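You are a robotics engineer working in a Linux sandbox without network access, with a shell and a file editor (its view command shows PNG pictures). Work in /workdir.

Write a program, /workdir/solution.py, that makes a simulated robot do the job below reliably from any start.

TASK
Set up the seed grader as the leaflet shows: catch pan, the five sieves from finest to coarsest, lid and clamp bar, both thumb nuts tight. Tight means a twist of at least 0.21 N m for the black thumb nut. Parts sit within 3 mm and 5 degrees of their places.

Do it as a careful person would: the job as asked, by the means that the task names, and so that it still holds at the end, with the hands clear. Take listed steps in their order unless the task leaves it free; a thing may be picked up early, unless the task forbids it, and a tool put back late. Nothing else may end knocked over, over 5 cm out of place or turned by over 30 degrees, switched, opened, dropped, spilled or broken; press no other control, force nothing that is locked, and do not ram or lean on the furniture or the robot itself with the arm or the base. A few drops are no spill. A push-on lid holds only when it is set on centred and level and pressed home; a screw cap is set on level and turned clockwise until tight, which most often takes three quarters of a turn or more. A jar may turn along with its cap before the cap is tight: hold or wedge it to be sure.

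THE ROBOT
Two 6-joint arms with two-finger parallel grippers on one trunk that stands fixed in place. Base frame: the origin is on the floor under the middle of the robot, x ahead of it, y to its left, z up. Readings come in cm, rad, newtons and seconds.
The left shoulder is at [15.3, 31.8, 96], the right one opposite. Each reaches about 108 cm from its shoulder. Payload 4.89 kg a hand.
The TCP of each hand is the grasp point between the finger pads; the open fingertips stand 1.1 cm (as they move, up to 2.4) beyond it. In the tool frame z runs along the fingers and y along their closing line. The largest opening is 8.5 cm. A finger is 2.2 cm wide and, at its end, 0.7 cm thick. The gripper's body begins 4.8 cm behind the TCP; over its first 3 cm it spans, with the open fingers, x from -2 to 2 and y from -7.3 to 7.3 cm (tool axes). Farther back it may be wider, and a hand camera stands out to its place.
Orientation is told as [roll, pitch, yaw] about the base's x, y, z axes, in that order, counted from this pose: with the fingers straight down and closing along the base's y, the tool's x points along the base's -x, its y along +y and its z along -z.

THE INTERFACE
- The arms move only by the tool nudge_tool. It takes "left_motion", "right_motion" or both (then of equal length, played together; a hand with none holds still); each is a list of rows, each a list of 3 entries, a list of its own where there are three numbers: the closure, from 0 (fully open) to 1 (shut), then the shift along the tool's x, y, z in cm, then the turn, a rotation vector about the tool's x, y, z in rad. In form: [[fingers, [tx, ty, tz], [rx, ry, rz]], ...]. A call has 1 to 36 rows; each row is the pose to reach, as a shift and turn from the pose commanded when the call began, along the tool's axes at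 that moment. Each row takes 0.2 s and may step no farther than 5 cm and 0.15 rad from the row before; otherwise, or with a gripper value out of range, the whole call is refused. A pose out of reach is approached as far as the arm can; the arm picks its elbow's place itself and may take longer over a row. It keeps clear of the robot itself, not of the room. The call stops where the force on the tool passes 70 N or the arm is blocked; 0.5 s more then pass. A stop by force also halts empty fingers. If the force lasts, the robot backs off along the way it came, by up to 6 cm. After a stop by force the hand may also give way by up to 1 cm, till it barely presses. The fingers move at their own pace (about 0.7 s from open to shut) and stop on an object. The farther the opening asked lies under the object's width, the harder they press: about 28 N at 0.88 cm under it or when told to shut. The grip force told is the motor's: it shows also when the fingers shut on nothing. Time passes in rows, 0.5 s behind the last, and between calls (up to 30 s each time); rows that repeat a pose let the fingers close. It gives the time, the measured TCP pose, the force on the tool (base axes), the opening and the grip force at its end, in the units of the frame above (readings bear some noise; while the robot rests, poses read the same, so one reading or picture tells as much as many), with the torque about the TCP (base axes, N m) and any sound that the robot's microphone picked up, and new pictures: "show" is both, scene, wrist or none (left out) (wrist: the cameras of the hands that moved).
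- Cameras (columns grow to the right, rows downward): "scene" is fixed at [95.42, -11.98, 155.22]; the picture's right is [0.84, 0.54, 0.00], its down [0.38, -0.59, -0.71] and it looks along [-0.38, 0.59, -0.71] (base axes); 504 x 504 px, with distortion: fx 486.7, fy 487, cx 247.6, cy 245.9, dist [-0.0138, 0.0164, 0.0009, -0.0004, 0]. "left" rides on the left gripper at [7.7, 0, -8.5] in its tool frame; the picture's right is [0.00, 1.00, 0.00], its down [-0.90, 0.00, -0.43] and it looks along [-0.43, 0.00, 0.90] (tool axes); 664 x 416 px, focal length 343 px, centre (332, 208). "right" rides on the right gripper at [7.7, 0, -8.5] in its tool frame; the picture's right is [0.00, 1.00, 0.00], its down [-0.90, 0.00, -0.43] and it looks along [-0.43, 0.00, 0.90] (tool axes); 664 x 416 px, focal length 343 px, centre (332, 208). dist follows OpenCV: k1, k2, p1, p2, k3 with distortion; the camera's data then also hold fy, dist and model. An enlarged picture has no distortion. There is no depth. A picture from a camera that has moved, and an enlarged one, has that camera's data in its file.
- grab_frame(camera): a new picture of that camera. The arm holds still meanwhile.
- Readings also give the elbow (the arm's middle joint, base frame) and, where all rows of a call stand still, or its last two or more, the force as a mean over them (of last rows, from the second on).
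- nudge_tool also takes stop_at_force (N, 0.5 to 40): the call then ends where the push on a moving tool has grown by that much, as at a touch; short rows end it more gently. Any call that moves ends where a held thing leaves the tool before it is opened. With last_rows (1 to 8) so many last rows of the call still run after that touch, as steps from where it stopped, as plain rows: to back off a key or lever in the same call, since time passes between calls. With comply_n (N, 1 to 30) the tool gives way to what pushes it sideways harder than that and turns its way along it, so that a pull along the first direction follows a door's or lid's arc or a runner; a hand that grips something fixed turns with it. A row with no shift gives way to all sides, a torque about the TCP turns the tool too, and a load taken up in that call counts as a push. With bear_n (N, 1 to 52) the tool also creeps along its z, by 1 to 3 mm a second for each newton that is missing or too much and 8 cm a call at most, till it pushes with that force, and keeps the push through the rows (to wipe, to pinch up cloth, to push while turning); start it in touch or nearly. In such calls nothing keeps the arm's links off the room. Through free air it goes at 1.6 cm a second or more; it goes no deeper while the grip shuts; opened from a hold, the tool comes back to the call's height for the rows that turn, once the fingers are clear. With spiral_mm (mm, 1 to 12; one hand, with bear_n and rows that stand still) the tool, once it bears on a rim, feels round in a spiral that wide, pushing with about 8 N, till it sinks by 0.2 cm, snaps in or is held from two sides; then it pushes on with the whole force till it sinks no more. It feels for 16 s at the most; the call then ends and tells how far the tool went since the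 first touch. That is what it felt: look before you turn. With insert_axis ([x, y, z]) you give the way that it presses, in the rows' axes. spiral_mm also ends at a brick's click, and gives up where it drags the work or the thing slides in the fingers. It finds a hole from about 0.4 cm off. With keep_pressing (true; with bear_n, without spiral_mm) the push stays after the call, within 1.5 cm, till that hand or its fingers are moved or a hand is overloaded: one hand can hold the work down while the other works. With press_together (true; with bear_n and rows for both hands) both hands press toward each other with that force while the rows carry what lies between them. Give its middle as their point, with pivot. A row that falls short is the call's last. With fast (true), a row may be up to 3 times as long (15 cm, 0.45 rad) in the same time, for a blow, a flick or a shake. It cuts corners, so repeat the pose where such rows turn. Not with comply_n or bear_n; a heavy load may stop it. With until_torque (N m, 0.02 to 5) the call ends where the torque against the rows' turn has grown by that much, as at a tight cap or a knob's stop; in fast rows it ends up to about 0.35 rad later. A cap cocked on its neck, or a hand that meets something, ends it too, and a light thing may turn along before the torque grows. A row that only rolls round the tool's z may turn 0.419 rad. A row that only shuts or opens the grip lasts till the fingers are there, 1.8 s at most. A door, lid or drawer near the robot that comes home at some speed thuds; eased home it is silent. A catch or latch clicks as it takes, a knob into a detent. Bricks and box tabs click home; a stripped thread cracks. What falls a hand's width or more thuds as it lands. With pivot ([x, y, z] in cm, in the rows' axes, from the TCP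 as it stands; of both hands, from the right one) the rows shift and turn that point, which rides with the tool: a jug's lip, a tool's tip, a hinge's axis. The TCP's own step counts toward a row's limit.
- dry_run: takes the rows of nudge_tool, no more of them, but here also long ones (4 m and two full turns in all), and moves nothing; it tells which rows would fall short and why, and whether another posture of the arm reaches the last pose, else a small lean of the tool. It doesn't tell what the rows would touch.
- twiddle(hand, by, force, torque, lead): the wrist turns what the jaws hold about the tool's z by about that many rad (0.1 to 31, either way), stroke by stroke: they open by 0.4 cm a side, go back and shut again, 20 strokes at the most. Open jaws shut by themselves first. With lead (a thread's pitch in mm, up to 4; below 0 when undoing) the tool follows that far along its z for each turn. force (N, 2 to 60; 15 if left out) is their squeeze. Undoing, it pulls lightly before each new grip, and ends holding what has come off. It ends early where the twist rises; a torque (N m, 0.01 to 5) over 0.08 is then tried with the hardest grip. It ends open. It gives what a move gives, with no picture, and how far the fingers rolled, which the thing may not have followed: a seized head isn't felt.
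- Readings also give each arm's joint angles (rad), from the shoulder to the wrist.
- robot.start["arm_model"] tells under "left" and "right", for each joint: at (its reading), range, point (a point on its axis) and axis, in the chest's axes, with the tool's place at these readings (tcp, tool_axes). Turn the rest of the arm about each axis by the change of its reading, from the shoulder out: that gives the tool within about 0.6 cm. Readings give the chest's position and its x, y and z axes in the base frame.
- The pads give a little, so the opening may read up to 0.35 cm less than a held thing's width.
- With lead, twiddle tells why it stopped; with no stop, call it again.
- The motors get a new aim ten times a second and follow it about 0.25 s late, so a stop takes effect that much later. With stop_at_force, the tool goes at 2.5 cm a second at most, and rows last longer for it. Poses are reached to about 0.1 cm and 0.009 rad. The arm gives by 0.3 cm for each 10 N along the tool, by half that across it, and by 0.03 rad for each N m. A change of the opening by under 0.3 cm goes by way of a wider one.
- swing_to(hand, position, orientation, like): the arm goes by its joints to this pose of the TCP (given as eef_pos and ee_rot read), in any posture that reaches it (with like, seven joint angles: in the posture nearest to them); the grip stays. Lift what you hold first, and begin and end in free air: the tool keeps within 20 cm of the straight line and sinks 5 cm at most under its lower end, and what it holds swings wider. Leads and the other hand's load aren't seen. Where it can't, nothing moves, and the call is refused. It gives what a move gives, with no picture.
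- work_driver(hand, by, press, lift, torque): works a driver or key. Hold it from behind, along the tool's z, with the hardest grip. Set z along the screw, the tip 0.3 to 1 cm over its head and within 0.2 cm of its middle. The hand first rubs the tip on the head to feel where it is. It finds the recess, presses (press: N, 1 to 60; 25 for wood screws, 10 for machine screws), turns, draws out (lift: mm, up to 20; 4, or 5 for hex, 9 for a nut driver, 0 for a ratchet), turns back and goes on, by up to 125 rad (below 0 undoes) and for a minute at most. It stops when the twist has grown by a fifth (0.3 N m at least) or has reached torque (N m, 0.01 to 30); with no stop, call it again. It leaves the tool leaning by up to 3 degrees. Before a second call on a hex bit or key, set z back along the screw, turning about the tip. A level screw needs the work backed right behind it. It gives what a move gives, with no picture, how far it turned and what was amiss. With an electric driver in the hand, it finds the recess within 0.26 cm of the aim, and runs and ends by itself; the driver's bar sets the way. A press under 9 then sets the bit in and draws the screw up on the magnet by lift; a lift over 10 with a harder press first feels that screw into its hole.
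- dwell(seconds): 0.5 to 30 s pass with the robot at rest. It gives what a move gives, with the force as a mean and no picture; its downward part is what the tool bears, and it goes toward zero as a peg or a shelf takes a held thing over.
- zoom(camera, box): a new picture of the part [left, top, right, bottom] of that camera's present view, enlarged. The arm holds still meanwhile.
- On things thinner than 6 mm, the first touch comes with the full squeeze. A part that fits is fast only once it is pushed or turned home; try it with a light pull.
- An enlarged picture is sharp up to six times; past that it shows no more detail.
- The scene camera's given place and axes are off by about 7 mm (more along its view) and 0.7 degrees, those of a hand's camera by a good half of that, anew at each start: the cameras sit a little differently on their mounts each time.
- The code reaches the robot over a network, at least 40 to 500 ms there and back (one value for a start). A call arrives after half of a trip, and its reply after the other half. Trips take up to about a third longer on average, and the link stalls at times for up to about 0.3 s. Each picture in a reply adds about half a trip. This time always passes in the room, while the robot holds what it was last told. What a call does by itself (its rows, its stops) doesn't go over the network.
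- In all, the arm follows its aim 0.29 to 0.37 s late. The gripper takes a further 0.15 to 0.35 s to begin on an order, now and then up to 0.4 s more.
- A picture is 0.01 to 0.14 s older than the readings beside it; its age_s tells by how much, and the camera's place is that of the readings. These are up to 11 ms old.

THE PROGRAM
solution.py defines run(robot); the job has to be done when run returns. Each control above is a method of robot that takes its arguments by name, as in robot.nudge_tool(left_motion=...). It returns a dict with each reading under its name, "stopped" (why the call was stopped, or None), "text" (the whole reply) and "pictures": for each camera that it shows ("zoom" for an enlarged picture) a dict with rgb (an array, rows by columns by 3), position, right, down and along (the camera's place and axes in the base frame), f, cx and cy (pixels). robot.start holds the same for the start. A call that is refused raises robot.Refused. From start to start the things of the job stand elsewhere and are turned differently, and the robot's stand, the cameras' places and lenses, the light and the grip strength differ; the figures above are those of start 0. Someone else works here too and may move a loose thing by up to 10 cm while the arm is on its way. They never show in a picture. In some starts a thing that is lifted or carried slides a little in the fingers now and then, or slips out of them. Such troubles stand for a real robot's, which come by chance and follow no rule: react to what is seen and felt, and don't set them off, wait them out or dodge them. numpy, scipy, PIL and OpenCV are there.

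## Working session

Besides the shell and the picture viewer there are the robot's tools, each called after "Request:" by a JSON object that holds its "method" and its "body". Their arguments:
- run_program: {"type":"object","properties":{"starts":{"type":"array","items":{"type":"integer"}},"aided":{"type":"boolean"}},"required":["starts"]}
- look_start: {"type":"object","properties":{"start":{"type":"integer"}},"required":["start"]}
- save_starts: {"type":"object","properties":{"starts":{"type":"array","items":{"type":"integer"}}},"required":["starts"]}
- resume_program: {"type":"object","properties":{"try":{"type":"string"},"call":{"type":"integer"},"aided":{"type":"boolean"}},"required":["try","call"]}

Start 0 reads:
time_s: 0.0
left_eef_pos: [39.58, 54.54, 104.2]
left_ee_rot: [0.0, 0.0, 0.0]
left_force: [0.4, 0.6, -0.3]
left_wrist_torque: [0.0, 0.01, 0.04]
left_finger_gap: 8.52
left_finger_force: 0.0
left_joint angles: [-0.74, -0.367, 0.0, 2.124, 1.758, 1.571, -0.74]
left_elbow: [-4.96, 31.1, 135.51]
right_eef_pos: [55.9, 4.11, 105.33]
right_ee_rot: [0.0, 0.0, 0.0]
right_force: [0.3, -0.2, -1.0]
right_wrist_torque: [0.0, 0.0, 0.01]
right_finger_gap: 8.53
right_finger_force: 0.0
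right_joint angles: [0.548, 0.431, 0.0, 1.271, 1.7, 1.571, 0.548]
right_elbow: [20.95, -32.27, 134.63]
chest position: [0.0, 0.0, 96.0]
chest axes: [[1.0, 0.0, 0.0], [0.0, 1.0, 0.0], [0.0, 0.0, 1.0]]
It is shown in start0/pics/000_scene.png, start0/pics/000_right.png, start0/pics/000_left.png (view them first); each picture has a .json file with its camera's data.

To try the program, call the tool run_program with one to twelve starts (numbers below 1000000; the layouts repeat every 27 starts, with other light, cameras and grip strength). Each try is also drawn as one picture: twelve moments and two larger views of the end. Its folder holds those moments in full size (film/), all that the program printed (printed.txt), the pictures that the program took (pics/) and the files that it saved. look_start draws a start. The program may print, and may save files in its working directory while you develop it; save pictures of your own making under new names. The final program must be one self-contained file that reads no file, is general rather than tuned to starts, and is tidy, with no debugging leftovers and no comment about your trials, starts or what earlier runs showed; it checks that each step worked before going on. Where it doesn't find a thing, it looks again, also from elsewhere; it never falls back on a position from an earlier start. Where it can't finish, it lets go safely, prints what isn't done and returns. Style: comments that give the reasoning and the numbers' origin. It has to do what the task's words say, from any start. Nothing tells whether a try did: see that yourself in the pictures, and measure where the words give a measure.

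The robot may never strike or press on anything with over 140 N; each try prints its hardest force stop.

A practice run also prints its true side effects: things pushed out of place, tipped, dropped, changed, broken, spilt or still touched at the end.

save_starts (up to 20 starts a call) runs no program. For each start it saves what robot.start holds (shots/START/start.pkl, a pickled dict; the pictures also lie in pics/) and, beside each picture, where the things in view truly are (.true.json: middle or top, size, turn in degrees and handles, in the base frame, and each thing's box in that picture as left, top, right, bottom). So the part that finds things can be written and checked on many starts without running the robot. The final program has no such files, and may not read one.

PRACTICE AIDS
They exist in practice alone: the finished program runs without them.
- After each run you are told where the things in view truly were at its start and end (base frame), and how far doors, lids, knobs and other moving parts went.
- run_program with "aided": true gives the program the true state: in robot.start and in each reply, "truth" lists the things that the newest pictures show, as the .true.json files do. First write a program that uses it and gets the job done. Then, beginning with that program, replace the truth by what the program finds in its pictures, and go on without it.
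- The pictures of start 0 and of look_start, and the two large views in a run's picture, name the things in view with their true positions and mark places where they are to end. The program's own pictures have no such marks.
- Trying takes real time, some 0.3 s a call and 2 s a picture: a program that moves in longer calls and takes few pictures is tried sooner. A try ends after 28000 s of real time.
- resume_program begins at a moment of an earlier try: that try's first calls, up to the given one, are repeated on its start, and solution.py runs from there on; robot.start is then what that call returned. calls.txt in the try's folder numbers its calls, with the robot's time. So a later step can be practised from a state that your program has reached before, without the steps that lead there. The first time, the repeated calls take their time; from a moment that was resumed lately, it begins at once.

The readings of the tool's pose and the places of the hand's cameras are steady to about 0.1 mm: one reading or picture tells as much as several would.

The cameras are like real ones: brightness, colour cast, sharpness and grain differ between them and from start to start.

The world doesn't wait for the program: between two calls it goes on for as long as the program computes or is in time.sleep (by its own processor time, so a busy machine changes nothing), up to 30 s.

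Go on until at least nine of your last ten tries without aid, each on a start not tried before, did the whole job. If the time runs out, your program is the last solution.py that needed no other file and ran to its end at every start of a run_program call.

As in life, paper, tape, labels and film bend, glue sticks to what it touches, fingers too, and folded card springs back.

```bash
cd /workdir; ls -laR . | head -60; cat start0/pics/*.json; nproc; free -g
```

```text
.:
total 16
drwxr-xr-x  4 agent agent 4096 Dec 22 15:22 .
drwxr-xr-x 22 root  root  4096 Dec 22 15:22 ..
drwxr-xr-x  2 agent agent 4096 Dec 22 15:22 pics
drwxr-xr-x  3 agent agent 4096 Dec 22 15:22 start0

./pics:
total 8
drwxr-xr-x 2 agent agent 4096 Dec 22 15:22 .
drwxr-xr-x 4 agent agent 4096 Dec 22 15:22 ..

./start0:
total 12
drwxr-xr-x 3 agent agent 4096 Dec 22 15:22 .
drwxr-xr-x 4 agent agent 4096 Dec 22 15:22 ..
drwxr-xr-x 2 agent agent 4096 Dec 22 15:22 pics

./start0/pics:
total 1180
drwxr-xr-x 2 agent agent   4096 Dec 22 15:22 .
drwxr-xr-x 3 agent agent   4096 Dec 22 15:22 ..
-rw-r--r-- 1 agent agent    193 Jan  1  1970 000_left.json
-rw-r--r-- 1 agent agent 400923 Jan  1  1970 000_left.png
-rw-r--r-- 1 agent agent    193 Jan  1  1970 000_right.json
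-rw-r--r-- 1 agent agent 377797 Jan  1  1970 000_right.png
-rw-r--r-- 1 agent agent    275 Jan  1  1970 000_scene.json
-rw-r--r-- 1 agent agent 404256 Jan  1  1970 000_scene.png
{"position": [31.84, 54.58, 112.64], "right": [0.0006, 1.0, 0.0007], "down": [0.9026, -0.0008, 0.4305], "along": [0.4305, 0.0005, -0.9026], "f": 343.4, "cx": 332.0, "cy": 208.0, "age_s": 0.042}{"position": [48.16, 4.18, 113.75], "right": [0.0013, 1.0, 0.0003], "down": [0.9026, -0.0013, 0.4305], "along": [0.4305, -0.0003, -0.9026], "f": 343.4, "cx": 332.0, "cy": 208.0, "age_s": 0.025}{"position": [95.42, -11.98, 155.22], "right": [0.8406, 0.5417, 0.0], "down": [0.3833, -0.5949, -0.7065], "along": [-0.3827, 0.5939, -0.7077], "f": 486.7, "cx": 247.6, "cy": 245.9, "fy": 487.0, "dist": [-0.0138, 0.0164, 0.0009, -0.0004, 0], "model": "radial", "age_s": 0.088}2
               total        used        free      shared  buff/cache   available
Mem:               3           0           3           0           0           3
Swap:              0           0           0
```

View /workdir/start0/pics/000_scene.png

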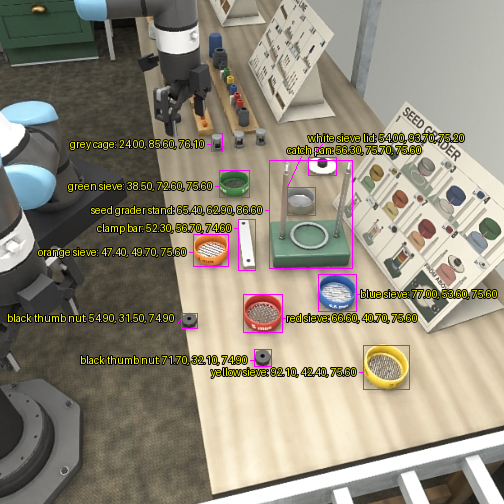

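View /workdir/start0/pics/000_right.png

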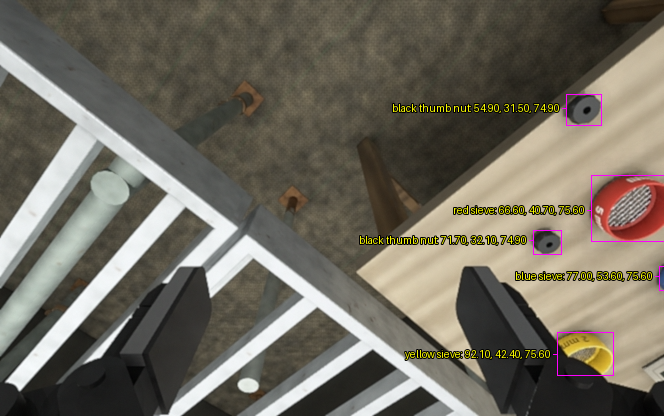

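View /workdir/start0/pics/000_left.png

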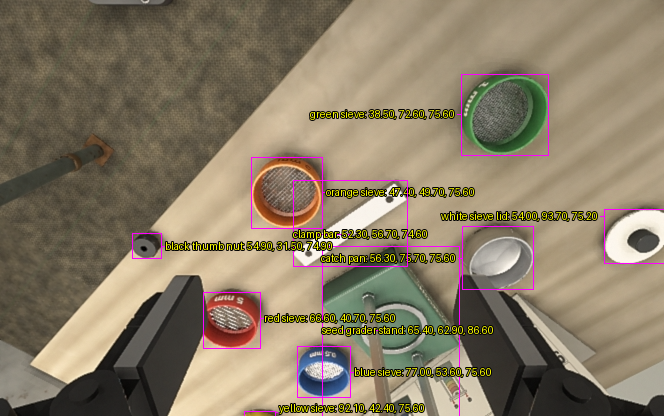

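Request:
{"method": "save_starts", "body": {"starts": [0,1,2,3,4,5,6,7,8,9,10,11,12,13,14,15,16,17,18,19]}}

```text
shots/0: start.pkl, pics/000_scene.true.json, pics/000_right.true.json, pics/000_left.true.json
shots/1: start.pkl, pics/000_scene.true.json, pics/000_right.true.json, pics/000_left.true.json
shots/2: start.pkl, pics/000_scene.true.json, pics/000_right.true.json, pics/000_left.true.json
shots/3: start.pkl, pics/000_scene.true.json, pics/000_right.true.json, pics/000_left.true.json
shots/4: start.pkl, pics/000_scene.true.json, pics/000_right.true.json, pics/000_left.true.json
shots/5: start.pkl, pics/000_scene.true.json, pics/000_right.true.json, pics/000_left.true.json
shots/6: start.pkl, pics/000_scene.true.json, pics/000_right.true.json, pics/000_left.true.json
shots/7: start.pkl, pics/000_scene.true.json, pics/000_right.true.json, pics/000_left.true.json
shots/8: start.pkl, pics/000_scene.true.json, pics/000_right.true.json, pics/000_left.true.json
shots/9: start.pkl, pics/000_scene.true.json, pics/000_right.true.json, pics/000_left.true.json
shots/10: start.pkl, pics/000_scene.true.json, pics/000_right.true.json, pics/000_left.true.json
shots/11: start.pkl, pics/000_scene.true.json, pics/000_right.true.json, pics/000_left.true.json
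shots/12: start.pkl, pics/000_scene.true.json, pics/000_right.true.json, pics/000_left.true.json
shots/13: start.pkl, pics/000_scene.true.json, pics/000_right.true.json, pics/000_left.true.json
shots/14: start.pkl, pics/000_scene.true.json, pics/000_right.true.json, pics/000_left.true.json
shots/15: start.pkl, pics/000_scene.true.json, pics/000_right.true.json, pics/000_left.true.json
shots/16: start.pkl, pics/000_scene.true.json, pics/000_right.true.json, pics/000_left.true.json
shots/17: start.pkl, pics/000_scene.true.json, pics/000_right.true.json, pics/000_left.true.json
shots/18: start.pkl, pics/000_scene.true.json, pics/000_right.true.json, pics/000_left.true.json
shots/19: start.pkl, pics/000_scene.true.json, pics/000_right.true.json, pics/000_left.true.json
```

Request:
{"method": "save_starts", "body": {"starts": [20,21,22,23,24,25,26,27,28,29,30,31,32,33,34,35,36,37,38,39]}}

```text
shots/20: start.pkl, pics/000_scene.true.json, pics/000_right.true.json, pics/000_left.true.json
shots/21: start.pkl, pics/000_scene.true.json, pics/000_right.true.json, pics/000_left.true.json
shots/22: start.pkl, pics/000_scene.true.json, pics/000_right.true.json, pics/000_left.true.json
shots/23: start.pkl, pics/000_scene.true.json, pics/000_right.true.json, pics/000_left.true.json
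shots/24: start.pkl, pics/000_scene.true.json, pics/000_right.true.json, pics/000_left.true.json
shots/25: start.pkl, pics/000_scene.true.json, pics/000_right.true.json, pics/000_left.true.json
shots/26: start.pkl, pics/000_scene.true.json, pics/000_right.true.json, pics/000_left.true.json
shots/27: start.pkl, pics/000_scene.true.json, pics/000_right.true.json, pics/000_left.true.json
shots/28: start.pkl, pics/000_scene.true.json, pics/000_right.true.json, pics/000_left.true.json
shots/29: start.pkl, pics/000_scene.true.json, pics/000_right.true.json, pics/000_left.true.json
shots/30: start.pkl, pics/000_scene.true.json, pics/000_right.true.json, pics/000_left.true.json
shots/31: start.pkl, pics/000_scene.true.json, pics/000_right.true.json, pics/000_left.true.json
shots/32: start.pkl, pics/000_scene.true.json, pics/000_right.true.json, pics/000_left.true.json
shots/33: start.pkl, pics/000_scene.true.json, pics/000_right.true.json, pics/000_left.true.json
shots/34: start.pkl, pics/000_scene.true.json, pics/000_right.true.json, pics/000_left.true.json
shots/35: start.pkl, pics/000_scene.true.json, pics/000_right.true.json, pics/000_left.true.json
shots/36: start.pkl, pics/000_scene.true.json, pics/000_right.true.json, pics/000_left.true.json
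shots/37: start.pkl, pics/000_scene.true.json, pics/000_right.true.json, pics/000_left.true.json
shots/38: start.pkl, pics/000_scene.true.json, pics/000_right.true.json, pics/000_left.true.json
shots/39: start.pkl, pics/000_scene.true.json, pics/000_right.true.json, pics/000_left.true.json
```

```bash
cd /workdir; ls shots/0 shots/0/pics; cat shots/0/pics/000_scene.true.json; echo; python3 -c "
import pickle
d=pickle.load(open('shots/0/start.pkl','rb'))
for k,v in d.items():
    if k=='pictures':
        for c,p in v.items(): print(c,{a:(b.shape if a=='rgb' else b) for a,b in p.items()})
    else: print(k,repr(v))
"; python3 -V; python3 -c "import cv2,scipy,numpy;print(cv2.__version__,scipy.__version__,numpy.__version__)"; pip list 2>/dev/null
```

```text
shots/0:
pics
start.pkl

shots/0/pics:
000_left.json
000_left.png
000_left.true.json
000_right.json
000_right.png
000_right.true.json
000_scene.json
000_scene.png
000_scene.true.json
{"time_s": 0.0, "things": [{"name": "seed grader stand", "centre": [65.4, 62.9, 86.6], "size": [17.0, 11.5, 25.2], "yaw": -145.0, "tilt": 0, "foot_top_z": [74.0, 99.2], "box": [269, 160, 352, 268]}, {"name": "catch pan", "centre": [56.3, 75.7, 75.6], "size": [7.8, 7.8, 3.2], "yaw": -14.0, "tilt": 0, "foot_top_z": [74.0, 77.2], "box": [287, 187, 315, 215]}, {"name": "blue sieve", "centre": [77.0, 53.6, 75.6], "size": [7.8, 7.8, 3.2], "yaw": 32.0, "tilt": 0, "foot_top_z": [74.0, 77.2], "box": [318, 274, 356, 311]}, {"name": "green sieve", "centre": [38.5, 72.6, 75.6], "size": [7.8, 7.8, 3.2], "yaw": -146.0, "tilt": 0, "foot_top_z": [74.0, 77.2], "box": [219, 170, 249, 197]}, {"name": "yellow sieve", "centre": [92.1, 42.4, 75.6], "size": [7.8, 7.8, 3.2], "yaw": -59.0, "tilt": 0, "foot_top_z": [74.0, 77.2], "box": [363, 345, 409, 389]}, {"name":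 "orange sieve", "centre": [47.4, 49.7, 75.6], "size": [7.8, 7.8, 3.2], "yaw": 135.0, "tilt": 0, "foot_top_z": [74.0, 77.2], "box": [193, 234, 228, 266]}, {"name": "red sieve", "centre": [66.6, 40.7, 75.6], "size": [7.8, 7.8, 3.2], "yaw": 147.0, "tilt": 0, "foot_top_z": [74.0, 77.2], "box": [243, 294, 282, 332]}, {"name": "white sieve lid", "centre": [54.0, 93.7, 75.2], "size": [7.8, 7.8, 2.4], "yaw": 83.0, "tilt": 0, "foot_top_z": [74.0, 76.4], "box": [308, 157, 336, 175]}, {"name": "clamp bar", "centre": [52.3, 56.7, 74.6], "size": [15.6, 2.6, 1.2], "yaw": -52.0, "tilt": 0, "foot_top_z": [74.0, 75.2], "box": [238, 219, 255, 270]}, {"name": "black thumb nut", "centre": [71.7, 32.1, 74.9], "size": [3.2, 3.2, 1.9], "yaw": -8.0, "tilt": 0, "foot_top_z": [74.0, 75.9], "box": [254, 349, 271, 366]}, {"name": "black thumb nut", "centre": [54.9, 31.5, 74.9], "size": [3.2, 3.2, 1.9], "yaw": -15.0, "tilt": 0, "foot_top_z": [74.0, 75.9], "box": [181, 313, 197, 328]}, {"name": "grey cage", "centre": [24.0, 85.6, 76.1], "size": [3.0, 3.0, 4.3], "yaw": -45.0, "tilt": 0, "foot_top_z": [74.0, 78.3], "box": [211, 133, 222, 151]}]}
stopped None
text 'time_s: 0.0\nleft_eef_pos: [39.58, 54.54, 104.2]\nleft_ee_rot: [0.0, 0.0, 0.0]\nleft_force: [0.4, 0.6, -0.3]\nleft_wrist_torque: [0.0, 0.01, 0.04]\nleft_finger_gap: 8.52\nleft_finger_force: 0.0\nleft_joint angles: [-0.74, -0.367, 0.0, 2.124, 1.758, 1.571, -0.74]\nleft_elbow: [-4.96, 31.1, 135.51]\nright_eef_pos: [55.9, 4.11, 105.33]\nright_ee_rot: [0.0, 0.0, 0.0]\nright_force: [0.3, -0.2, -1.0]\nright_wrist_torque: [0.0, 0.0, 0.01]\nright_finger_gap: 8.53\nright_finger_force: 0.0\nright_joint angles: [0.548, 0.431, 0.0, 1.271, 1.7, 1.571, 0.548]\nright_elbow: [20.95, -32.27, 134.63]\nchest position: [0.0, 0.0, 96.0]\nchest axes: [[1.0, 0.0,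 0.0], [0.0, 1.0, 0.0], [0.0, 0.0, 1.0]]'
time_s 0.0
left_eef_pos [39.58, 54.54, 104.2]
left_ee_rot [0.0, 0.0, 0.0]
left_force [0.4, 0.6, -0.3]
left_wrist_torque [0.0, 0.01, 0.04]
left_finger_gap 8.52
left_finger_force 0.0
left_joint angles [-0.74, -0.367, 0.0, 2.124, 1.758, 1.571, -0.74]
left_elbow [-4.96, 31.1, 135.51]
right_eef_pos [55.9, 4.11, 105.33]
right_ee_rot [0.0, 0.0, 0.0]
right_force [0.3, -0.2, -1.0]
right_wrist_torque [0.0, 0.0, 0.01]
right_finger_gap 8.53
right_finger_force 0.0
right_joint angles [0.548, 0.431, 0.0, 1.271, 1.7, 1.571, 0.548]
right_elbow [20.95, -32.27, 134.63]
chest position [0.0, 0.0, 96.0]
chest axes [[1.0, 0.0, 0.0], [0.0, 1.0, 0.0], [0.0, 0.0, 1.0]]
scene {'position': array([ 95.42, -11.98, 155.22]), 'right': array([0.8406, 0.5417, 0.    ]), 'down': array([ 0.3833, -0.5949, -0.7065]), 'along': array([-0.3827,  0.5939, -0.7077]), 'f': 486.7, 'cx': 247.6, 'cy': 245.9, 'fy': 487.0, 'dist': array([-0.0138,  0.0164,  0.0009, -0.0004,  0.    ]), 'model': 'radial', 'age_s': 0.088, 'rgb': (504, 504, 3)}
right {'position': array([ 48.16,   4.18, 113.75]), 'right': array([1.3e-03, 1.0e+00, 3.0e-04]), 'down': array([ 0.9026, -0.0013,  0.4305]), 'along': array([ 4.305e-01, -3.000e-04, -9.026e-01]), 'f': 343.4, 'cx': 332.0, 'cy': 208.0, 'age_s': 0.025, 'rgb': (416, 664, 3)}
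left {'position': array([ 31.84,  54.58, 112.64]), 'right': array([6.e-04, 1.e+00, 7.e-04]), 'down': array([ 9.026e-01, -8.000e-04,  4.305e-01]), 'along': array([ 4.305e-01,  5.000e-04, -9.026e-01]), 'f': 343.4, 'cx': 332.0, 'cy': 208.0, 'age_s': 0.042, 'rgb': (416, 664, 3)}
arm_model {'left': {'at': [-0.74002, -0.36704, 0.0, 2.12476, 1.75772, 1.5708, -0.74002], 'range': [[-2.96706, 2.96706], [-1.65806, 1.95477], [0.0, 0.0], [0.03491, 2.86234], [-1.15192, 4.76475], [-2.96706, 2.96706], [-3.05433, 3.05433]], 'point': [[6.0, 42.0, 0.0], [15.31, 31.81, 0.0], [15.31, 31.81, 0.0], [-4.79, 31.2, 39.67], [23.65, 57.17, 32.38], [32.22, 47.79, 32.38], [39.6, 54.54, 22.38]], 'axis': [[0.0, 0.0, -1.0], [-0.6743, 0.7385, 0.0], [0.0, 0.0, 0.0], [-0.6743, 0.7385, 0.0], [0.6743, -0.7385, 0.0], [0.7385, 0.6743, -0.0001], [0.0, 0.0001, 1.0]], 'slides': [False, False, False, False, False, False, False], 'tcp': [39.6, 54.53, 8.18], 'tool_axes': [[-1.0, 0.0, 0.0], [0.0, 1.0, -0.0001], [0.0, -0.0001, -1.0]]}, 'right': {'at': [0.54768, 0.43075, 0.0, 1.2699, 1.70013, 1.57115, 0.54838], 'range': [[-2.96706, 2.96706], [-1.65806, 1.95477], [0.0, 0.0], [0.03491, 2.86234], [-1.15192, 4.76475], [-2.96706, 2.96706], [-3.05433, 3.05433]], 'point': [[6.0, -42.0, 0.0], [-1.19, -30.22, 0.0], [-1.19, -30.22, 0.0], [20.79, -32.16, 38.62], [53.97, -11.92, 33.54], [47.36, -1.08, 33.54], [55.89, 4.12, 23.54]], 'axis': [[0.0, 0.0, 1.0], [-0.5207, 0.8538, 0.0], [0.0, 0.0, 0.0], [-0.5207, 0.8538, 0.0], [0.5207, -0.8538, 0.0], [-0.8538, -0.5207, 0.0004], [-0.0002, -0.0005, -1.0]], 'slides': [False, False, False, False, False, False, False], 'tcp': [55.89, 4.11, 9.33], 'tool_axes': [[-1.0, 0.0008, 0.0002], [0.0008, 1.0, -0.0005], [-0.0002, -0.0005, -1.0]]}}
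Python 3.13.15
4.12.0 1.16.1 2.3.5
```

```bash
cd /workdir; mkdir -p dev; cat > dev/mont.py <<'E'
import pickle,numpy as np,cv2,sys
def load(s): return pickle.load(open(f'/workdir/shots/{s}/start.pkl','rb'))
for k in range(3):
    ims=[load(s)['pictures']['scene']['rgb'].copy() for s in range(k*9,k*9+9)]
    for i,im in enumerate(ims): cv2.putText(im,str(k*9+i),(5,25),0,0.8,(255,0,255),2)
    m=np.vstack([np.hstack(ims[i*3:i*3+3]) for i in range(3)])
    cv2.imwrite(f'/workdir/dev/m{k}.png',m[...,::-1])
E
python3 dev/mont.py
python3 - <<'E'
import json,pickle,glob
for s in range(0,30):
    th={}
    d=pickle.load(open(f'/workdir/shots/{s}/start.pkl','rb'))
    print(s,d['left_eef_pos'],d['right_eef_pos'],d['chest position'],d['chest axes'][0],d['pictures']['scene']['position'],d['pictures']['scene']['rgb'].shape,d['pictures']['scene']['f'],d['pictures']['left']['f'])
    t=json.load(open(f'/workdir/shots/{s}/pics/000_scene.true.json'))['things']
    print('   ',[(x['name'].split()[0],x['centre'][:2]) for x in t], t[0]['yaw'],t[0]['foot_top_z'],t[0]['size'],t[1]['size'])
E
```

```text
0 [39.58, 54.54, 104.2] [55.9, 4.11, 105.33] [0.0, 0.0, 96.0] [1.0, 0.0, 0.0] [ 95.42 -11.98 155.22] (504, 504, 3) 486.7 343.4
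    [('seed', [65.4, 62.9]), ('catch', [56.3, 75.7]), ('blue', [77.0, 53.6]), ('green', [38.5, 72.6]), ('yellow', [92.1, 42.4]), ('orange', [47.4, 49.7]), ('red', [66.6, 40.7]), ('white', [54.0, 93.7]), ('clamp', [52.3, 56.7]), ('black', [71.7, 32.1]), ('black', [54.9, 31.5]), ('grey', [24.0, 85.6])] -145.0 [74.0, 99.2] [17.0, 11.5, 25.2] [7.8, 7.8, 3.2]
1 [62.98, 14.88, 101.47] [53.27, -41.7, 104.11] [-0.01, 0.0, 96.01] [1.0, 0.0, 0.0] [ 53.9  -85.77 138.09] (504, 504, 3) 574.2 343.4
    [('seed', [88.2, -5.0]), ('catch', [95.6, 16.3]), ('blue', [87.5, -22.7]), ('green', [84.5, 15.3]), ('yellow', [70.6, -38.5]), ('orange', [66.9, -5.2]), ('red', [68.3, -27.1]), ('white', [66.9, 9.2]), ('clamp', [76.2, 0.2]), ('black', [95.8, -29.3]), ('black', [67.5, -18.3]), ('grey', [77.5, 38.5]), ('grey', [84.0, 38.5]), ('orange', [75.5, 48.2]), ('grey', [90.5, 38.5])] -78.0 [74.0, 99.2] [17.0, 11.5, 25.2] [7.8, 7.8, 3.2]
2 [35.62, 50.0, 105.62] [47.15, 5.2, 110.43] [-0.01, -0.01, 96.0] [1.0, 0.0002, 0.0] [ 84.1  -17.32 152.49] (504, 504, 3) 409.9 343.4
    [('seed', [62.1, 50.4]), ('catch', [48.6, 67.8]), ('blue', [68.2, 63.4]), ('green', [44.9, 81.7]), ('yellow', [82.2, 32.8]), ('orange', [61.8, 71.6]), ('red', [88.8, 44.7]), ('white', [38.9, 60.2]), ('clamp', [50.0, 44.5]), ('black', [77.6, 41.8]), ('black', [71.7, 27.9]), ('grey', [27.6, 82.0])] 149.0 [74.0, 99.2] [17.0, 11.5, 25.2] [7.8, 7.8, 3.2]
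3 [55.51, 7.74, 100.85] [56.91, -47.12, 105.01] [-0.0, 0.0, 96.01] [1.0, 0.0, 0.0] [ 62.91 -82.38 147.49] (504, 504, 3) 525.2 343.4
    [('seed', [84.9, -8.6]), ('catch', [76.4, 19.3]), ('blue', [88.7, -27.7]), ('green', [90.7, 25.7]), ('yellow', [96.4, -39.8]), ('orange', [92.7, 9.1]), ('red', [80.0, -42.5]), ('white', [69.9, 4.9]), ('clamp', [67.4, -11.9]), ('black', [82.3, 9.5]), ('black', [78.8, -31.4]), ('grey', [77.5, 38.5])] -100.0 [74.0, 99.2] [17.0, 11.5, 25.2] [7.8, 7.8, 3.2]
4 [55.71, 5.96, 107.23] [51.2, -44.38, 103.17] [0.02, 0.01, 95.98] [1.0, 0.0, 0.0] [ 54.44 -69.94 163.74] (504, 504, 3) 500.6 343.4
    [('seed', [82.5, -13.2]), ('catch', [78.0, 1.4]), ('blue', [90.1, -33.2]), ('green', [86.5, 11.6]), ('yellow', [93.4, -48.8]), ('orange', [89.4, 0.7]), ('red', [66.9, -24.6]), ('white', [66.3, 9.1]), ('clamp', [74.7, -52.4]), ('black', [73.6, -38.1]), ('black', [78.8, -23.0]), ('grey', [77.5, 28.5])] -176.0 [74.0, 99.2] [17.0, 11.5, 25.2] [7.8, 7.8, 3.2]
5 [56.06, -0.05, 107.6] [48.7, -48.94, 103.98] [-0.01, -0.0, 96.0] [1.0, 0.0, 0.0] [ 53.36 -80.4  148.77] (504, 504, 3) 556.4 343.4
    [('seed', [84.6, -13.8]), ('catch', [78.9, 1.7]), ('blue', [93.9, -43.6]), ('green', [92.0, 10.8]), ('yellow', [71.4, -45.5]), ('orange', [74.6, 13.8]), ('red', [70.6, -19.1]), ('white', [66.3, -4.0]), ('clamp', [80.9, -30.9]), ('black', [67.3, -33.0]), ('black', [96.7, -23.4])] 97.0 [74.0, 99.2] [17.0, 11.5, 25.2] [7.8, 7.8, 3.2]
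6 [58.12, 13.91, 100.62] [46.76, -43.24, 109.13] [-0.0, 0.0, 95.99] [1.0, 0.0, 0.0] [  38.92 -106.94  164.53] (504, 504, 3) 674.0 343.4
    [('seed', [88.6, -9.3]), ('catch', [79.4, 11.2]), ('blue', [95.7, -33.3]), ('green', [73.4, 25.3]), ('yellow', [77.1, -26.0]), ('orange', [93.2, 8.9]), ('red', [81.3, -37.8]), ('white', [67.5, 10.8]), ('clamp', [68.5, -2.2]), ('black', [76.9, -15.6]), ('black', [63.1, -26.0]), ('grey', [77.5, 38.5]), ('grey', [84.0, 38.5])] -95.0 [74.0, 99.2] [17.0, 11.5, 25.2] [7.8, 7.8, 3.2]
7 [55.31, 9.06, 110.81] [51.0, -38.05, 104.84] [-0.01, 0.0, 96.0] [1.0, -0.0004, 0.0] [ 64.32  72.05 189.13] (504, 504, 3) 674.0 343.4
    [('seed', [87.2, -7.1]), ('catch', [81.6, 10.1]), ('blue', [94.2, -24.6]), ('green', [94.4, 22.1]), ('yellow', [75.4, -29.9]), ('orange', [77.6, 26.0]), ('red', [65.6, -17.5]), ('white', [62.4, -0.6]), ('clamp', [74.6, -10.1]), ('black', [97.4, -2.9]), ('black', [82.1, -20.8])] -85.0 [74.0, 99.2] [17.0, 11.5, 25.2] [7.8, 7.8, 3.2]
8 [55.72, 5.99, 104.62] [51.19, -41.53, 106.79] [-0.0, -0.0, 95.99] [1.0, 0.0, 0.0] [ 60.43 -69.17 154.4 ] (504, 504, 3) 620.6 343.4
    [('seed', [86.7, -10.0]), ('catch', [79.7, 8.7]), ('blue', [70.8, -31.7]), ('green', [85.2, 21.6]), ('yellow', [90.4, -39.0]), ('orange', [92.2, 7.8]), ('red', [89.8, -27.7]), ('white', [73.4, -3.0]), ('clamp', [74.2, -17.0]), ('black', [68.3, -11.6]), ('black', [70.2, 5.7])] -96.0 [74.0, 99.2] [17.0, 11.5, 25.2] [7.8, 7.8, 3.2]
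9 [55.93, 3.65, 106.08] [51.57, -41.81, 104.26] [0.0, 0.01, 96.01] [1.0, 0.0, 0.0] [ 55.03  49.87 166.17] (504, 504, 3) 588.0 343.4
    [('seed', [83.9, -5.4]), ('catch', [82.4, 9.9]), ('blue', [87.0, -23.0]), ('green', [95.5, 27.8]), ('yellow', [83.8, -44.0]), ('orange', [94.1, 9.7]), ('red', [72.0, -39.2]), ('white', [75.3, 25.1]), ('clamp', [68.4, -15.2]), ('black', [75.2, -30.3]), ('black', [63.7, 1.0])] -92.0 [74.0, 99.2] [17.0, 11.5, 25.2] [7.8, 7.8, 3.2]
10 [55.79, 5.21, 109.2] [56.1, -47.36, 106.14] [0.01, -0.01, 95.99] [1.0, 0.0, 0.0] [ 63.83  66.76 144.46] (504, 504, 3) 544.7 343.4
    [('seed', [88.6, -4.7]), ('catch', [63.1, -12.5]), ('blue', [74.5, -38.3]), ('green', [75.0, 26.4]), ('yellow', [88.3, -36.6]), ('orange', [95.4, 17.3]), ('red', [86.7, -24.5]), ('white', [82.5, 12.9]), ('clamp', [76.1, -6.6]), ('black', [69.1, -26.9]), ('black', [76.9, -22.9])] -86.0 [74.0, 99.2] [17.0, 11.5, 25.2] [7.8, 7.8, 3.2]
11 [64.23, 7.5, 100.69] [57.08, -48.17, 100.83] [-0.01, 0.02, 96.0] [1.0, -0.0004, 0.0] [ 40.21 -56.23 167.26] (504, 504, 3) 437.5 343.4
    [('seed', [87.0, -6.5]), ('catch', [81.6, 9.5]), ('blue', [84.3, -28.1]), ('green', [79.1, 25.8]), ('yellow', [69.4, -23.2]), ('orange', [93.3, 12.0]), ('red', [96.9, -46.4]), ('white', [91.6, 23.0]), ('clamp', [67.8, -0.5]), ('black', [71.8, -11.6]), ('black', [73.3, -32.7]), ('grey', [77.5, 38.5]), ('grey', [84.0, 38.5])] -68.0 [74.0, 99.2] [17.0, 11.5, 25.2] [7.8, 7.8, 3.2]
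12 [20.67, 92.24, 103.33] [55.69, 6.59, 104.28] [0.02, -0.0, 96.0] [1.0, 0.0002, 0.0] [ 62.88  -7.17 163.7 ] (504, 504, 3) 493.0 343.4
    [('seed', [67.9, 59.7]), ('catch', [47.1, 65.8]), ('blue', [67.0, 38.0]), ('green', [37.1, 78.8]), ('yellow', [79.0, 44.7]), ('orange', [46.5, 86.5]), ('red', [75.6, 27.8]), ('white', [29.7, 69.9]), ('clamp', [51.2, 47.9]), ('black', [89.5, 55.7]), ('black', [58.5, 32.9]), ('orange', [15.8, 91.0]), ('grey', [24.0, 85.6]), ('grey', [28.6, 90.2]), ('orange', [12.7, 94.0]), ('orange', [9.7, 97.1])] 113.0 [74.0, 99.2] [17.0, 11.5, 25.2] [7.8, 7.8, 3.2]
13 [60.84, 15.96, 102.13] [56.13, -38.62, 104.99] [0.01, -0.0, 96.01] [1.0, -0.0004, 0.0] [ 58.2   47.86 149.14] (504, 504, 3) 514.4 343.4
    [('seed', [91.5, -12.9]), ('catch', [87.4, 3.6]), ('blue', [76.5, -27.0]), ('green', [93.5, 16.0]), ('yellow', [92.9, -32.4]), ('orange', [101.5, 4.0]), ('red', [79.7, -39.8]), ('white', [76.1, 19.5]), ('clamp', [78.9, -11.9]), ('black', [67.1, -3.0]), ('black', [79.3, -0.8]), ('grey', [82.5, 33.5]), ('grey', [89.0, 33.5]), ('orange', [80.5, 43.2])] -84.0 [74.0, 99.2] [17.0, 11.5, 25.2] [7.8, 7.8, 3.2]
14 [55.61, 6.94, 102.26] [56.19, -42.9, 107.31] [-0.01, -0.0, 96.0] [1.0, 0.0, 0.0] [ 51.7   46.66 158.99] (504, 504, 3) 493.1 343.4
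    [('seed', [85.8, -7.5]), ('catch', [68.9, 0.3]), ('blue', [93.2, -26.3]), ('green', [90.7, 24.2]), ('yellow', [94.1, -44.5]), ('orange', [92.5, 12.3]), ('red', [82.0, -24.5]), ('white', [64.6, 13.2]), ('clamp', [72.9, -36.3]), ('black', [79.2, -38.6]), ('black', [67.3, -15.0])] -89.0 [74.0, 99.2] [17.0, 11.5, 25.2] [7.8, 7.8, 3.2]
15 [31.78, 79.12, 104.6] [38.23, 6.6, 109.28] [0.01, 0.01, 96.01] [1.0, 0.0002, 0.0] [ 87.09 -28.05 143.41] (504, 504, 3) 435.6 343.4
    [('seed', [64.6, 57.1]), ('catch', [56.9, 70.4]), ('blue', [87.4, 40.8]), ('green', [43.8, 82.7]), ('yellow', [69.9, 40.0]), ('orange', [34.8, 71.2]), ('red', [78.5, 29.1]), ('white', [53.5, 42.7]), ('clamp', [42.2, 54.0]), ('black', [61.1, 35.5]), ('black', [85.5, 22.6]), ('grey', [27.6, 82.0]), ('grey', [32.2, 86.6]), ('grey', [36.8, 91.2]), ('orange', [19.3, 87.5]), ('orange', [16.2, 90.5])] -119.0 [74.0, 99.2] [17.0, 11.5, 25.2] [7.8, 7.8, 3.2]
16 [55.36, 8.71, 104.84] [58.84, -53.16, 105.83] [-0.0, -0.0, 95.99] [1.0, -0.0004, 0.0] [ 48.71  67.87 143.16] (504, 504, 3) 457.4 343.4
    [('seed', [92.2, -5.1]), ('catch', [96.7, 22.9]), ('blue', [90.8, -22.8]), ('green', [83.8, 24.1]), ('yellow', [92.7, -38.8]), ('orange', [75.4, -0.1]), ('red', [77.4, -16.7]), ('white', [70.8, 12.3]), ('clamp', [64.3, -10.3]), ('black', [72.3, -26.0]), ('black', [71.7, -41.5])] 108.0 [74.0, 99.2] [17.0, 11.5, 25.2] [7.8, 7.8, 3.2]
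17 [55.02, 10.82, 108.19] [60.94, -47.45, 107.65] [0.01, 0.0, 96.0] [1.0, 0.0, 0.0] [ 53.58  49.42 154.51] (504, 504, 3) 564.8 343.4
    [('seed', [85.4, -10.5]), ('catch', [92.0, 3.8]), ('blue', [90.4, -33.8]), ('green', [95.3, 18.0]), ('yellow', [66.2, -43.4]), ('orange', [68.8, -7.8]), ('red', [77.3, -35.0]), ('white', [68.2, -21.0]), ('clamp', [73.0, 10.4]), ('black', [83.3, -45.1]), ('black', [83.1, -51.8]), ('grey', [77.5, 28.5])] 172.0 [74.0, 99.2] [17.0, 11.5, 25.2] [7.8, 7.8, 3.2]
18 [53.78, 15.81, 108.48] [61.57, -45.98, 101.88] [0.01, 0.0, 96.02] [1.0, -0.0004, 0.0] [ 54.2   41.56 161.93] (504, 504, 3) 574.5 343.4
    [('seed', [90.0, -5.9]), ('catch', [73.8, 20.2]), ('blue', [94.5, -27.9]), ('green', [86.8, 24.9]), ('yellow', [96.3, -43.2]), ('orange', [95.2, 10.7]), ('red', [72.4, -8.5]), ('white', [68.7, 5.8]), ('clamp', [80.5, -7.0]), ('black', [72.9, -39.8]), ('black', [75.1, -19.7])] -94.0 [74.0, 99.2] [17.0, 11.5, 25.2] [7.8, 7.8, 3.2]
19 [62.88, 20.54, 110.39] [47.98, -35.69, 109.97] [0.01, 0.01, 95.99] [1.0, 0.0, 0.0] [ 62.81  61.27 150.07] (504, 504, 3) 561.6 343.4
    [('seed', [88.7, -5.8]), ('catch', [69.9, 25.5]), ('blue', [94.2, -23.4]), ('green', [90.8, 20.8]), ('yellow', [84.8, -35.6]), ('orange', [92.4, 9.7]), ('red', [82.4, -22.9]), ('white', [78.1, 9.1]), ('clamp', [72.3, -13.2]), ('black', [64.5, -24.6]), ('black', [69.4, 11.3]), ('grey', [77.5, 38.5]), ('grey', [84.0, 38.5])] -83.0 [74.0, 99.2] [17.0, 11.5, 25.2] [7.8, 7.8, 3.2]
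20 [54.7, 12.31, 107.33] [68.78, -38.22, 106.42] [0.0, 0.0, 95.98] [1.0, -0.0004, 0.0] [ 56.22  20.74 177.56] (504, 504, 3) 508.1 343.4
    [('seed', [92.2, -8.2]), ('catch', [92.7, 24.2]), ('blue', [65.6, -11.1]), ('green', [69.8, 21.8]), ('yellow', [73.6, -36.7]), ('orange', [92.7, 10.2]), ('red', [74.3, -23.6]), ('white', [77.0, 9.3]), ('clamp', [76.5, -8.5]), ('black', [86.3, -38.9]), ('black', [69.9, 0.0])] 102.0 [74.0, 99.2] [17.0, 11.5, 25.2] [7.8, 7.8, 3.2]
21 [37.99, 54.26, 100.81] [46.98, 6.36, 111.23] [0.02, 0.0, 96.01] [1.0, 0.0002, 0.0] [ 62.99 -33.19 151.9 ] (504, 504, 3) 568.1 343.4
    [('seed', [70.1, 50.9]), ('catch', [57.3, 62.7]), ('blue', [79.3, 42.0]), ('green', [49.6, 77.7]), ('yellow', [98.7, 31.2]), ('orange', [63.5, 73.1]), ('red', [56.3, 40.6]), ('white', [48.8, 49.4]), ('clamp', [89.2, 23.4]), ('black', [88.4, 37.6]), ('black', [72.0, 36.0]), ('grey', [34.6, 75.0]), ('grey', [39.2, 79.6]), ('orange', [26.4, 80.4]), ('grey', [43.8, 84.2]), ('nozzle', [23.3, 83.4])] 42.0 [74.0, 99.2] [17.0, 11.5, 25.2] [7.8, 7.8, 3.2]
22 [42.78, 58.23, 101.13] [56.03, -0.18, 109.11] [-0.01, -0.0, 96.0] [1.0, 0.0, 0.0] [ 90.47 -41.41 141.43] (504, 504, 3) 574.0 343.4
    [('seed', [78.0, 50.3]), ('catch', [48.6, 65.9]), ('blue', [92.9, 39.7]), ('green', [60.8, 83.0]), ('yellow', [97.1, 26.0]), ('orange', [67.3, 64.0]), ('red', [79.9, 30.9]), ('white', [47.3, 43.7]), ('clamp', [62.5, 41.8]), ('black', [82.8, 17.0]), ('black', [61.8, 33.3]), ('grey', [34.6, 75.0]), ('grey', [39.2, 79.5]), ('grey', [43.8, 84.1]), ('orange', [26.4, 80.4]), ('orange', [23.3, 83.4])] -120.0 [74.0, 99.2] [17.0, 11.5, 25.2] [7.8, 7.8, 3.2]
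23 [55.52, 7.6, 107.26] [53.22, -39.29, 108.68] [-0.01, -0.01, 96.0] [1.0, 0.0, 0.0] [  48.88 -107.97  161.23] (504, 504, 3) 674.0 343.4
    [('seed', [87.0, -7.0]), ('catch', [77.9, 8.5]), ('blue', [95.6, -27.1]), ('green', [71.9, 30.0]), ('yellow', [73.2, -40.5]), ('orange', [64.9, 4.2]), ('red', [101.8, -41.1]), ('white', [91.3, 11.6]), ('clamp', [75.8, -25.9]), ('black', [100.6, -5.6]), ('black', [76.0, -11.7])] -90.0 [74.0, 99.2] [17.0, 11.5, 25.2] [7.8, 7.8, 3.2]
24 [59.38, 13.77, 108.72] [68.74, -42.23, 101.9] [-0.01, 0.01, 95.99] [1.0, 0.0, 0.0] [ 59.18  -3.92 179.9 ] (504, 504, 3) 499.3 343.4
    [('seed', [87.4, -7.5]), ('catch', [82.5, 11.3]), ('blue', [87.6, -24.4]), ('green', [96.9, 20.7]), ('yellow', [71.5, -31.8]), ('orange', [93.7, 8.9]), ('red', [91.5, -38.9]), ('white', [70.5, 7.9]), ('clamp', [74.1, -9.0]), ('black', [64.3, -12.0]), ('black', [77.2, -22.5]), ('grey', [77.5, 38.5])] 96.0 [74.0, 99.2] [17.0, 11.5, 25.2] [7.8, 7.8, 3.2]
25 [56.02, 1.99, 107.88] [51.46, -52.85, 103.8] [0.0, -0.0, 96.0] [1.0, 0.0, 0.0] [ 43.75  60.45 143.78] (504, 504, 3) 449.1 343.4
    [('seed', [88.3, -16.7]), ('catch', [66.4, -17.5]), ('blue', [93.6, -35.8]), ('green', [103.0, 18.9]), ('yellow', [85.7, -52.8]), ('orange', [84.4, -0.5]), ('red', [71.1, -28.7]), ('white', [68.5, 2.6]), ('clamp', [75.2, -14.1]), ('black', [64.6, -45.5]), ('black', [62.5, -34.3])] -164.0 [74.0, 99.2] [17.0, 11.5, 25.2] [7.8, 7.8, 3.2]
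26 [54.75, 12.04, 107.14] [62.5, -41.95, 110.36] [-0.01, 0.01, 96.02] [1.0, 0.0, 0.0] [ 55.13  82.01 185.  ] (504, 504, 3) 674.0 343.4
    [('seed', [87.8, -6.7]), ('catch', [75.8, 27.2]), ('blue', [90.8, -26.1]), ('green', [100.7, 24.2]), ('yellow', [89.1, -45.7]), ('orange', [86.3, 11.1]), ('red', [77.9, -24.6]), ('white', [69.5, 10.2]), ('clamp', [70.5, -10.0]), ('black', [69.7, -31.6]), ('black', [73.8, -39.9])] -71.0 [74.0, 99.2] [17.0, 11.5, 25.2] [7.8, 7.8, 3.2]
27 [32.78, 51.05, 110.57] [47.24, 3.98, 108.44] [-0.01, -0.01, 96.0] [1.0, 0.0, 0.0] [121.95 -36.31 170.77] (504, 504, 3) 631.0 343.4
    [('seed', [65.4, 62.9]), ('catch', [56.3, 75.7]), ('blue', [77.0, 53.6]), ('green', [38.5, 72.6]), ('yellow', [92.1, 42.4]), ('orange', [47.4, 49.7]), ('red', [66.6, 40.7]), ('white', [54.0, 93.7]), ('clamp', [52.3, 56.7]), ('black', [71.7, 32.1]), ('black', [54.9, 31.5])] -145.0 [74.0, 99.2] [17.0, 11.5, 25.2] [7.8, 7.8, 3.2]
28 [65.66, 19.35, 104.02] [65.66, -38.3, 103.05] [-0.01, -0.02, 96.01] [1.0, -0.0004, 0.0] [  9.01 117.14 174.15] (504, 504, 3) 674.0 343.4
    [('seed', [88.2, -5.0]), ('catch', [95.6, 16.3]), ('blue', [87.5, -22.7]), ('green', [84.5, 15.2]), ('yellow', [70.6, -38.6]), ('orange', [66.9, -5.2]), ('red', [68.3, -27.1]), ('white', [66.9, 9.2]), ('clamp', [76.2, 0.2]), ('black', [95.8, -29.3]), ('black', [67.5, -18.3]), ('grey', [77.5, 38.5]), ('grey', [84.0, 38.5]), ('orange', [75.5, 48.2]), ('grey', [90.5, 38.5]), ('orange', [75.5, 52.5])] -78.0 [74.0, 99.2] [17.0, 11.5, 25.2] [7.8, 7.8, 3.2]
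29 [29.12, 76.67, 104.21] [55.98, 2.07, 107.78] [-0.01, 0.0, 96.0] [1.0, 0.0, 0.0] [106.94 -14.09 137.7 ] (504, 504, 3) 378.0 343.4
    [('seed', [62.1, 50.3]), ('catch', [48.6, 67.8]), ('blue', [68.2, 63.4]), ('green', [44.9, 81.7]), ('yellow', [82.2, 32.7]), ('orange', [61.8, 71.6]), ('red', [88.8, 44.6]), ('white', [38.9, 60.2]), ('clamp', [50.0, 44.5]), ('black', [77.6, 41.8]), ('black', [71.7, 27.9]), ('grey', [27.6, 82.0]), ('grey', [32.2, 86.6]), ('orange', [19.3, 87.5]), ('grey', [36.8, 91.2]), ('nozzle', [16.3, 90.5])] 149.0 [74.0, 99.2] [17.0, 11.5, 25.2] [7.8, 7.8, 3.2]
```

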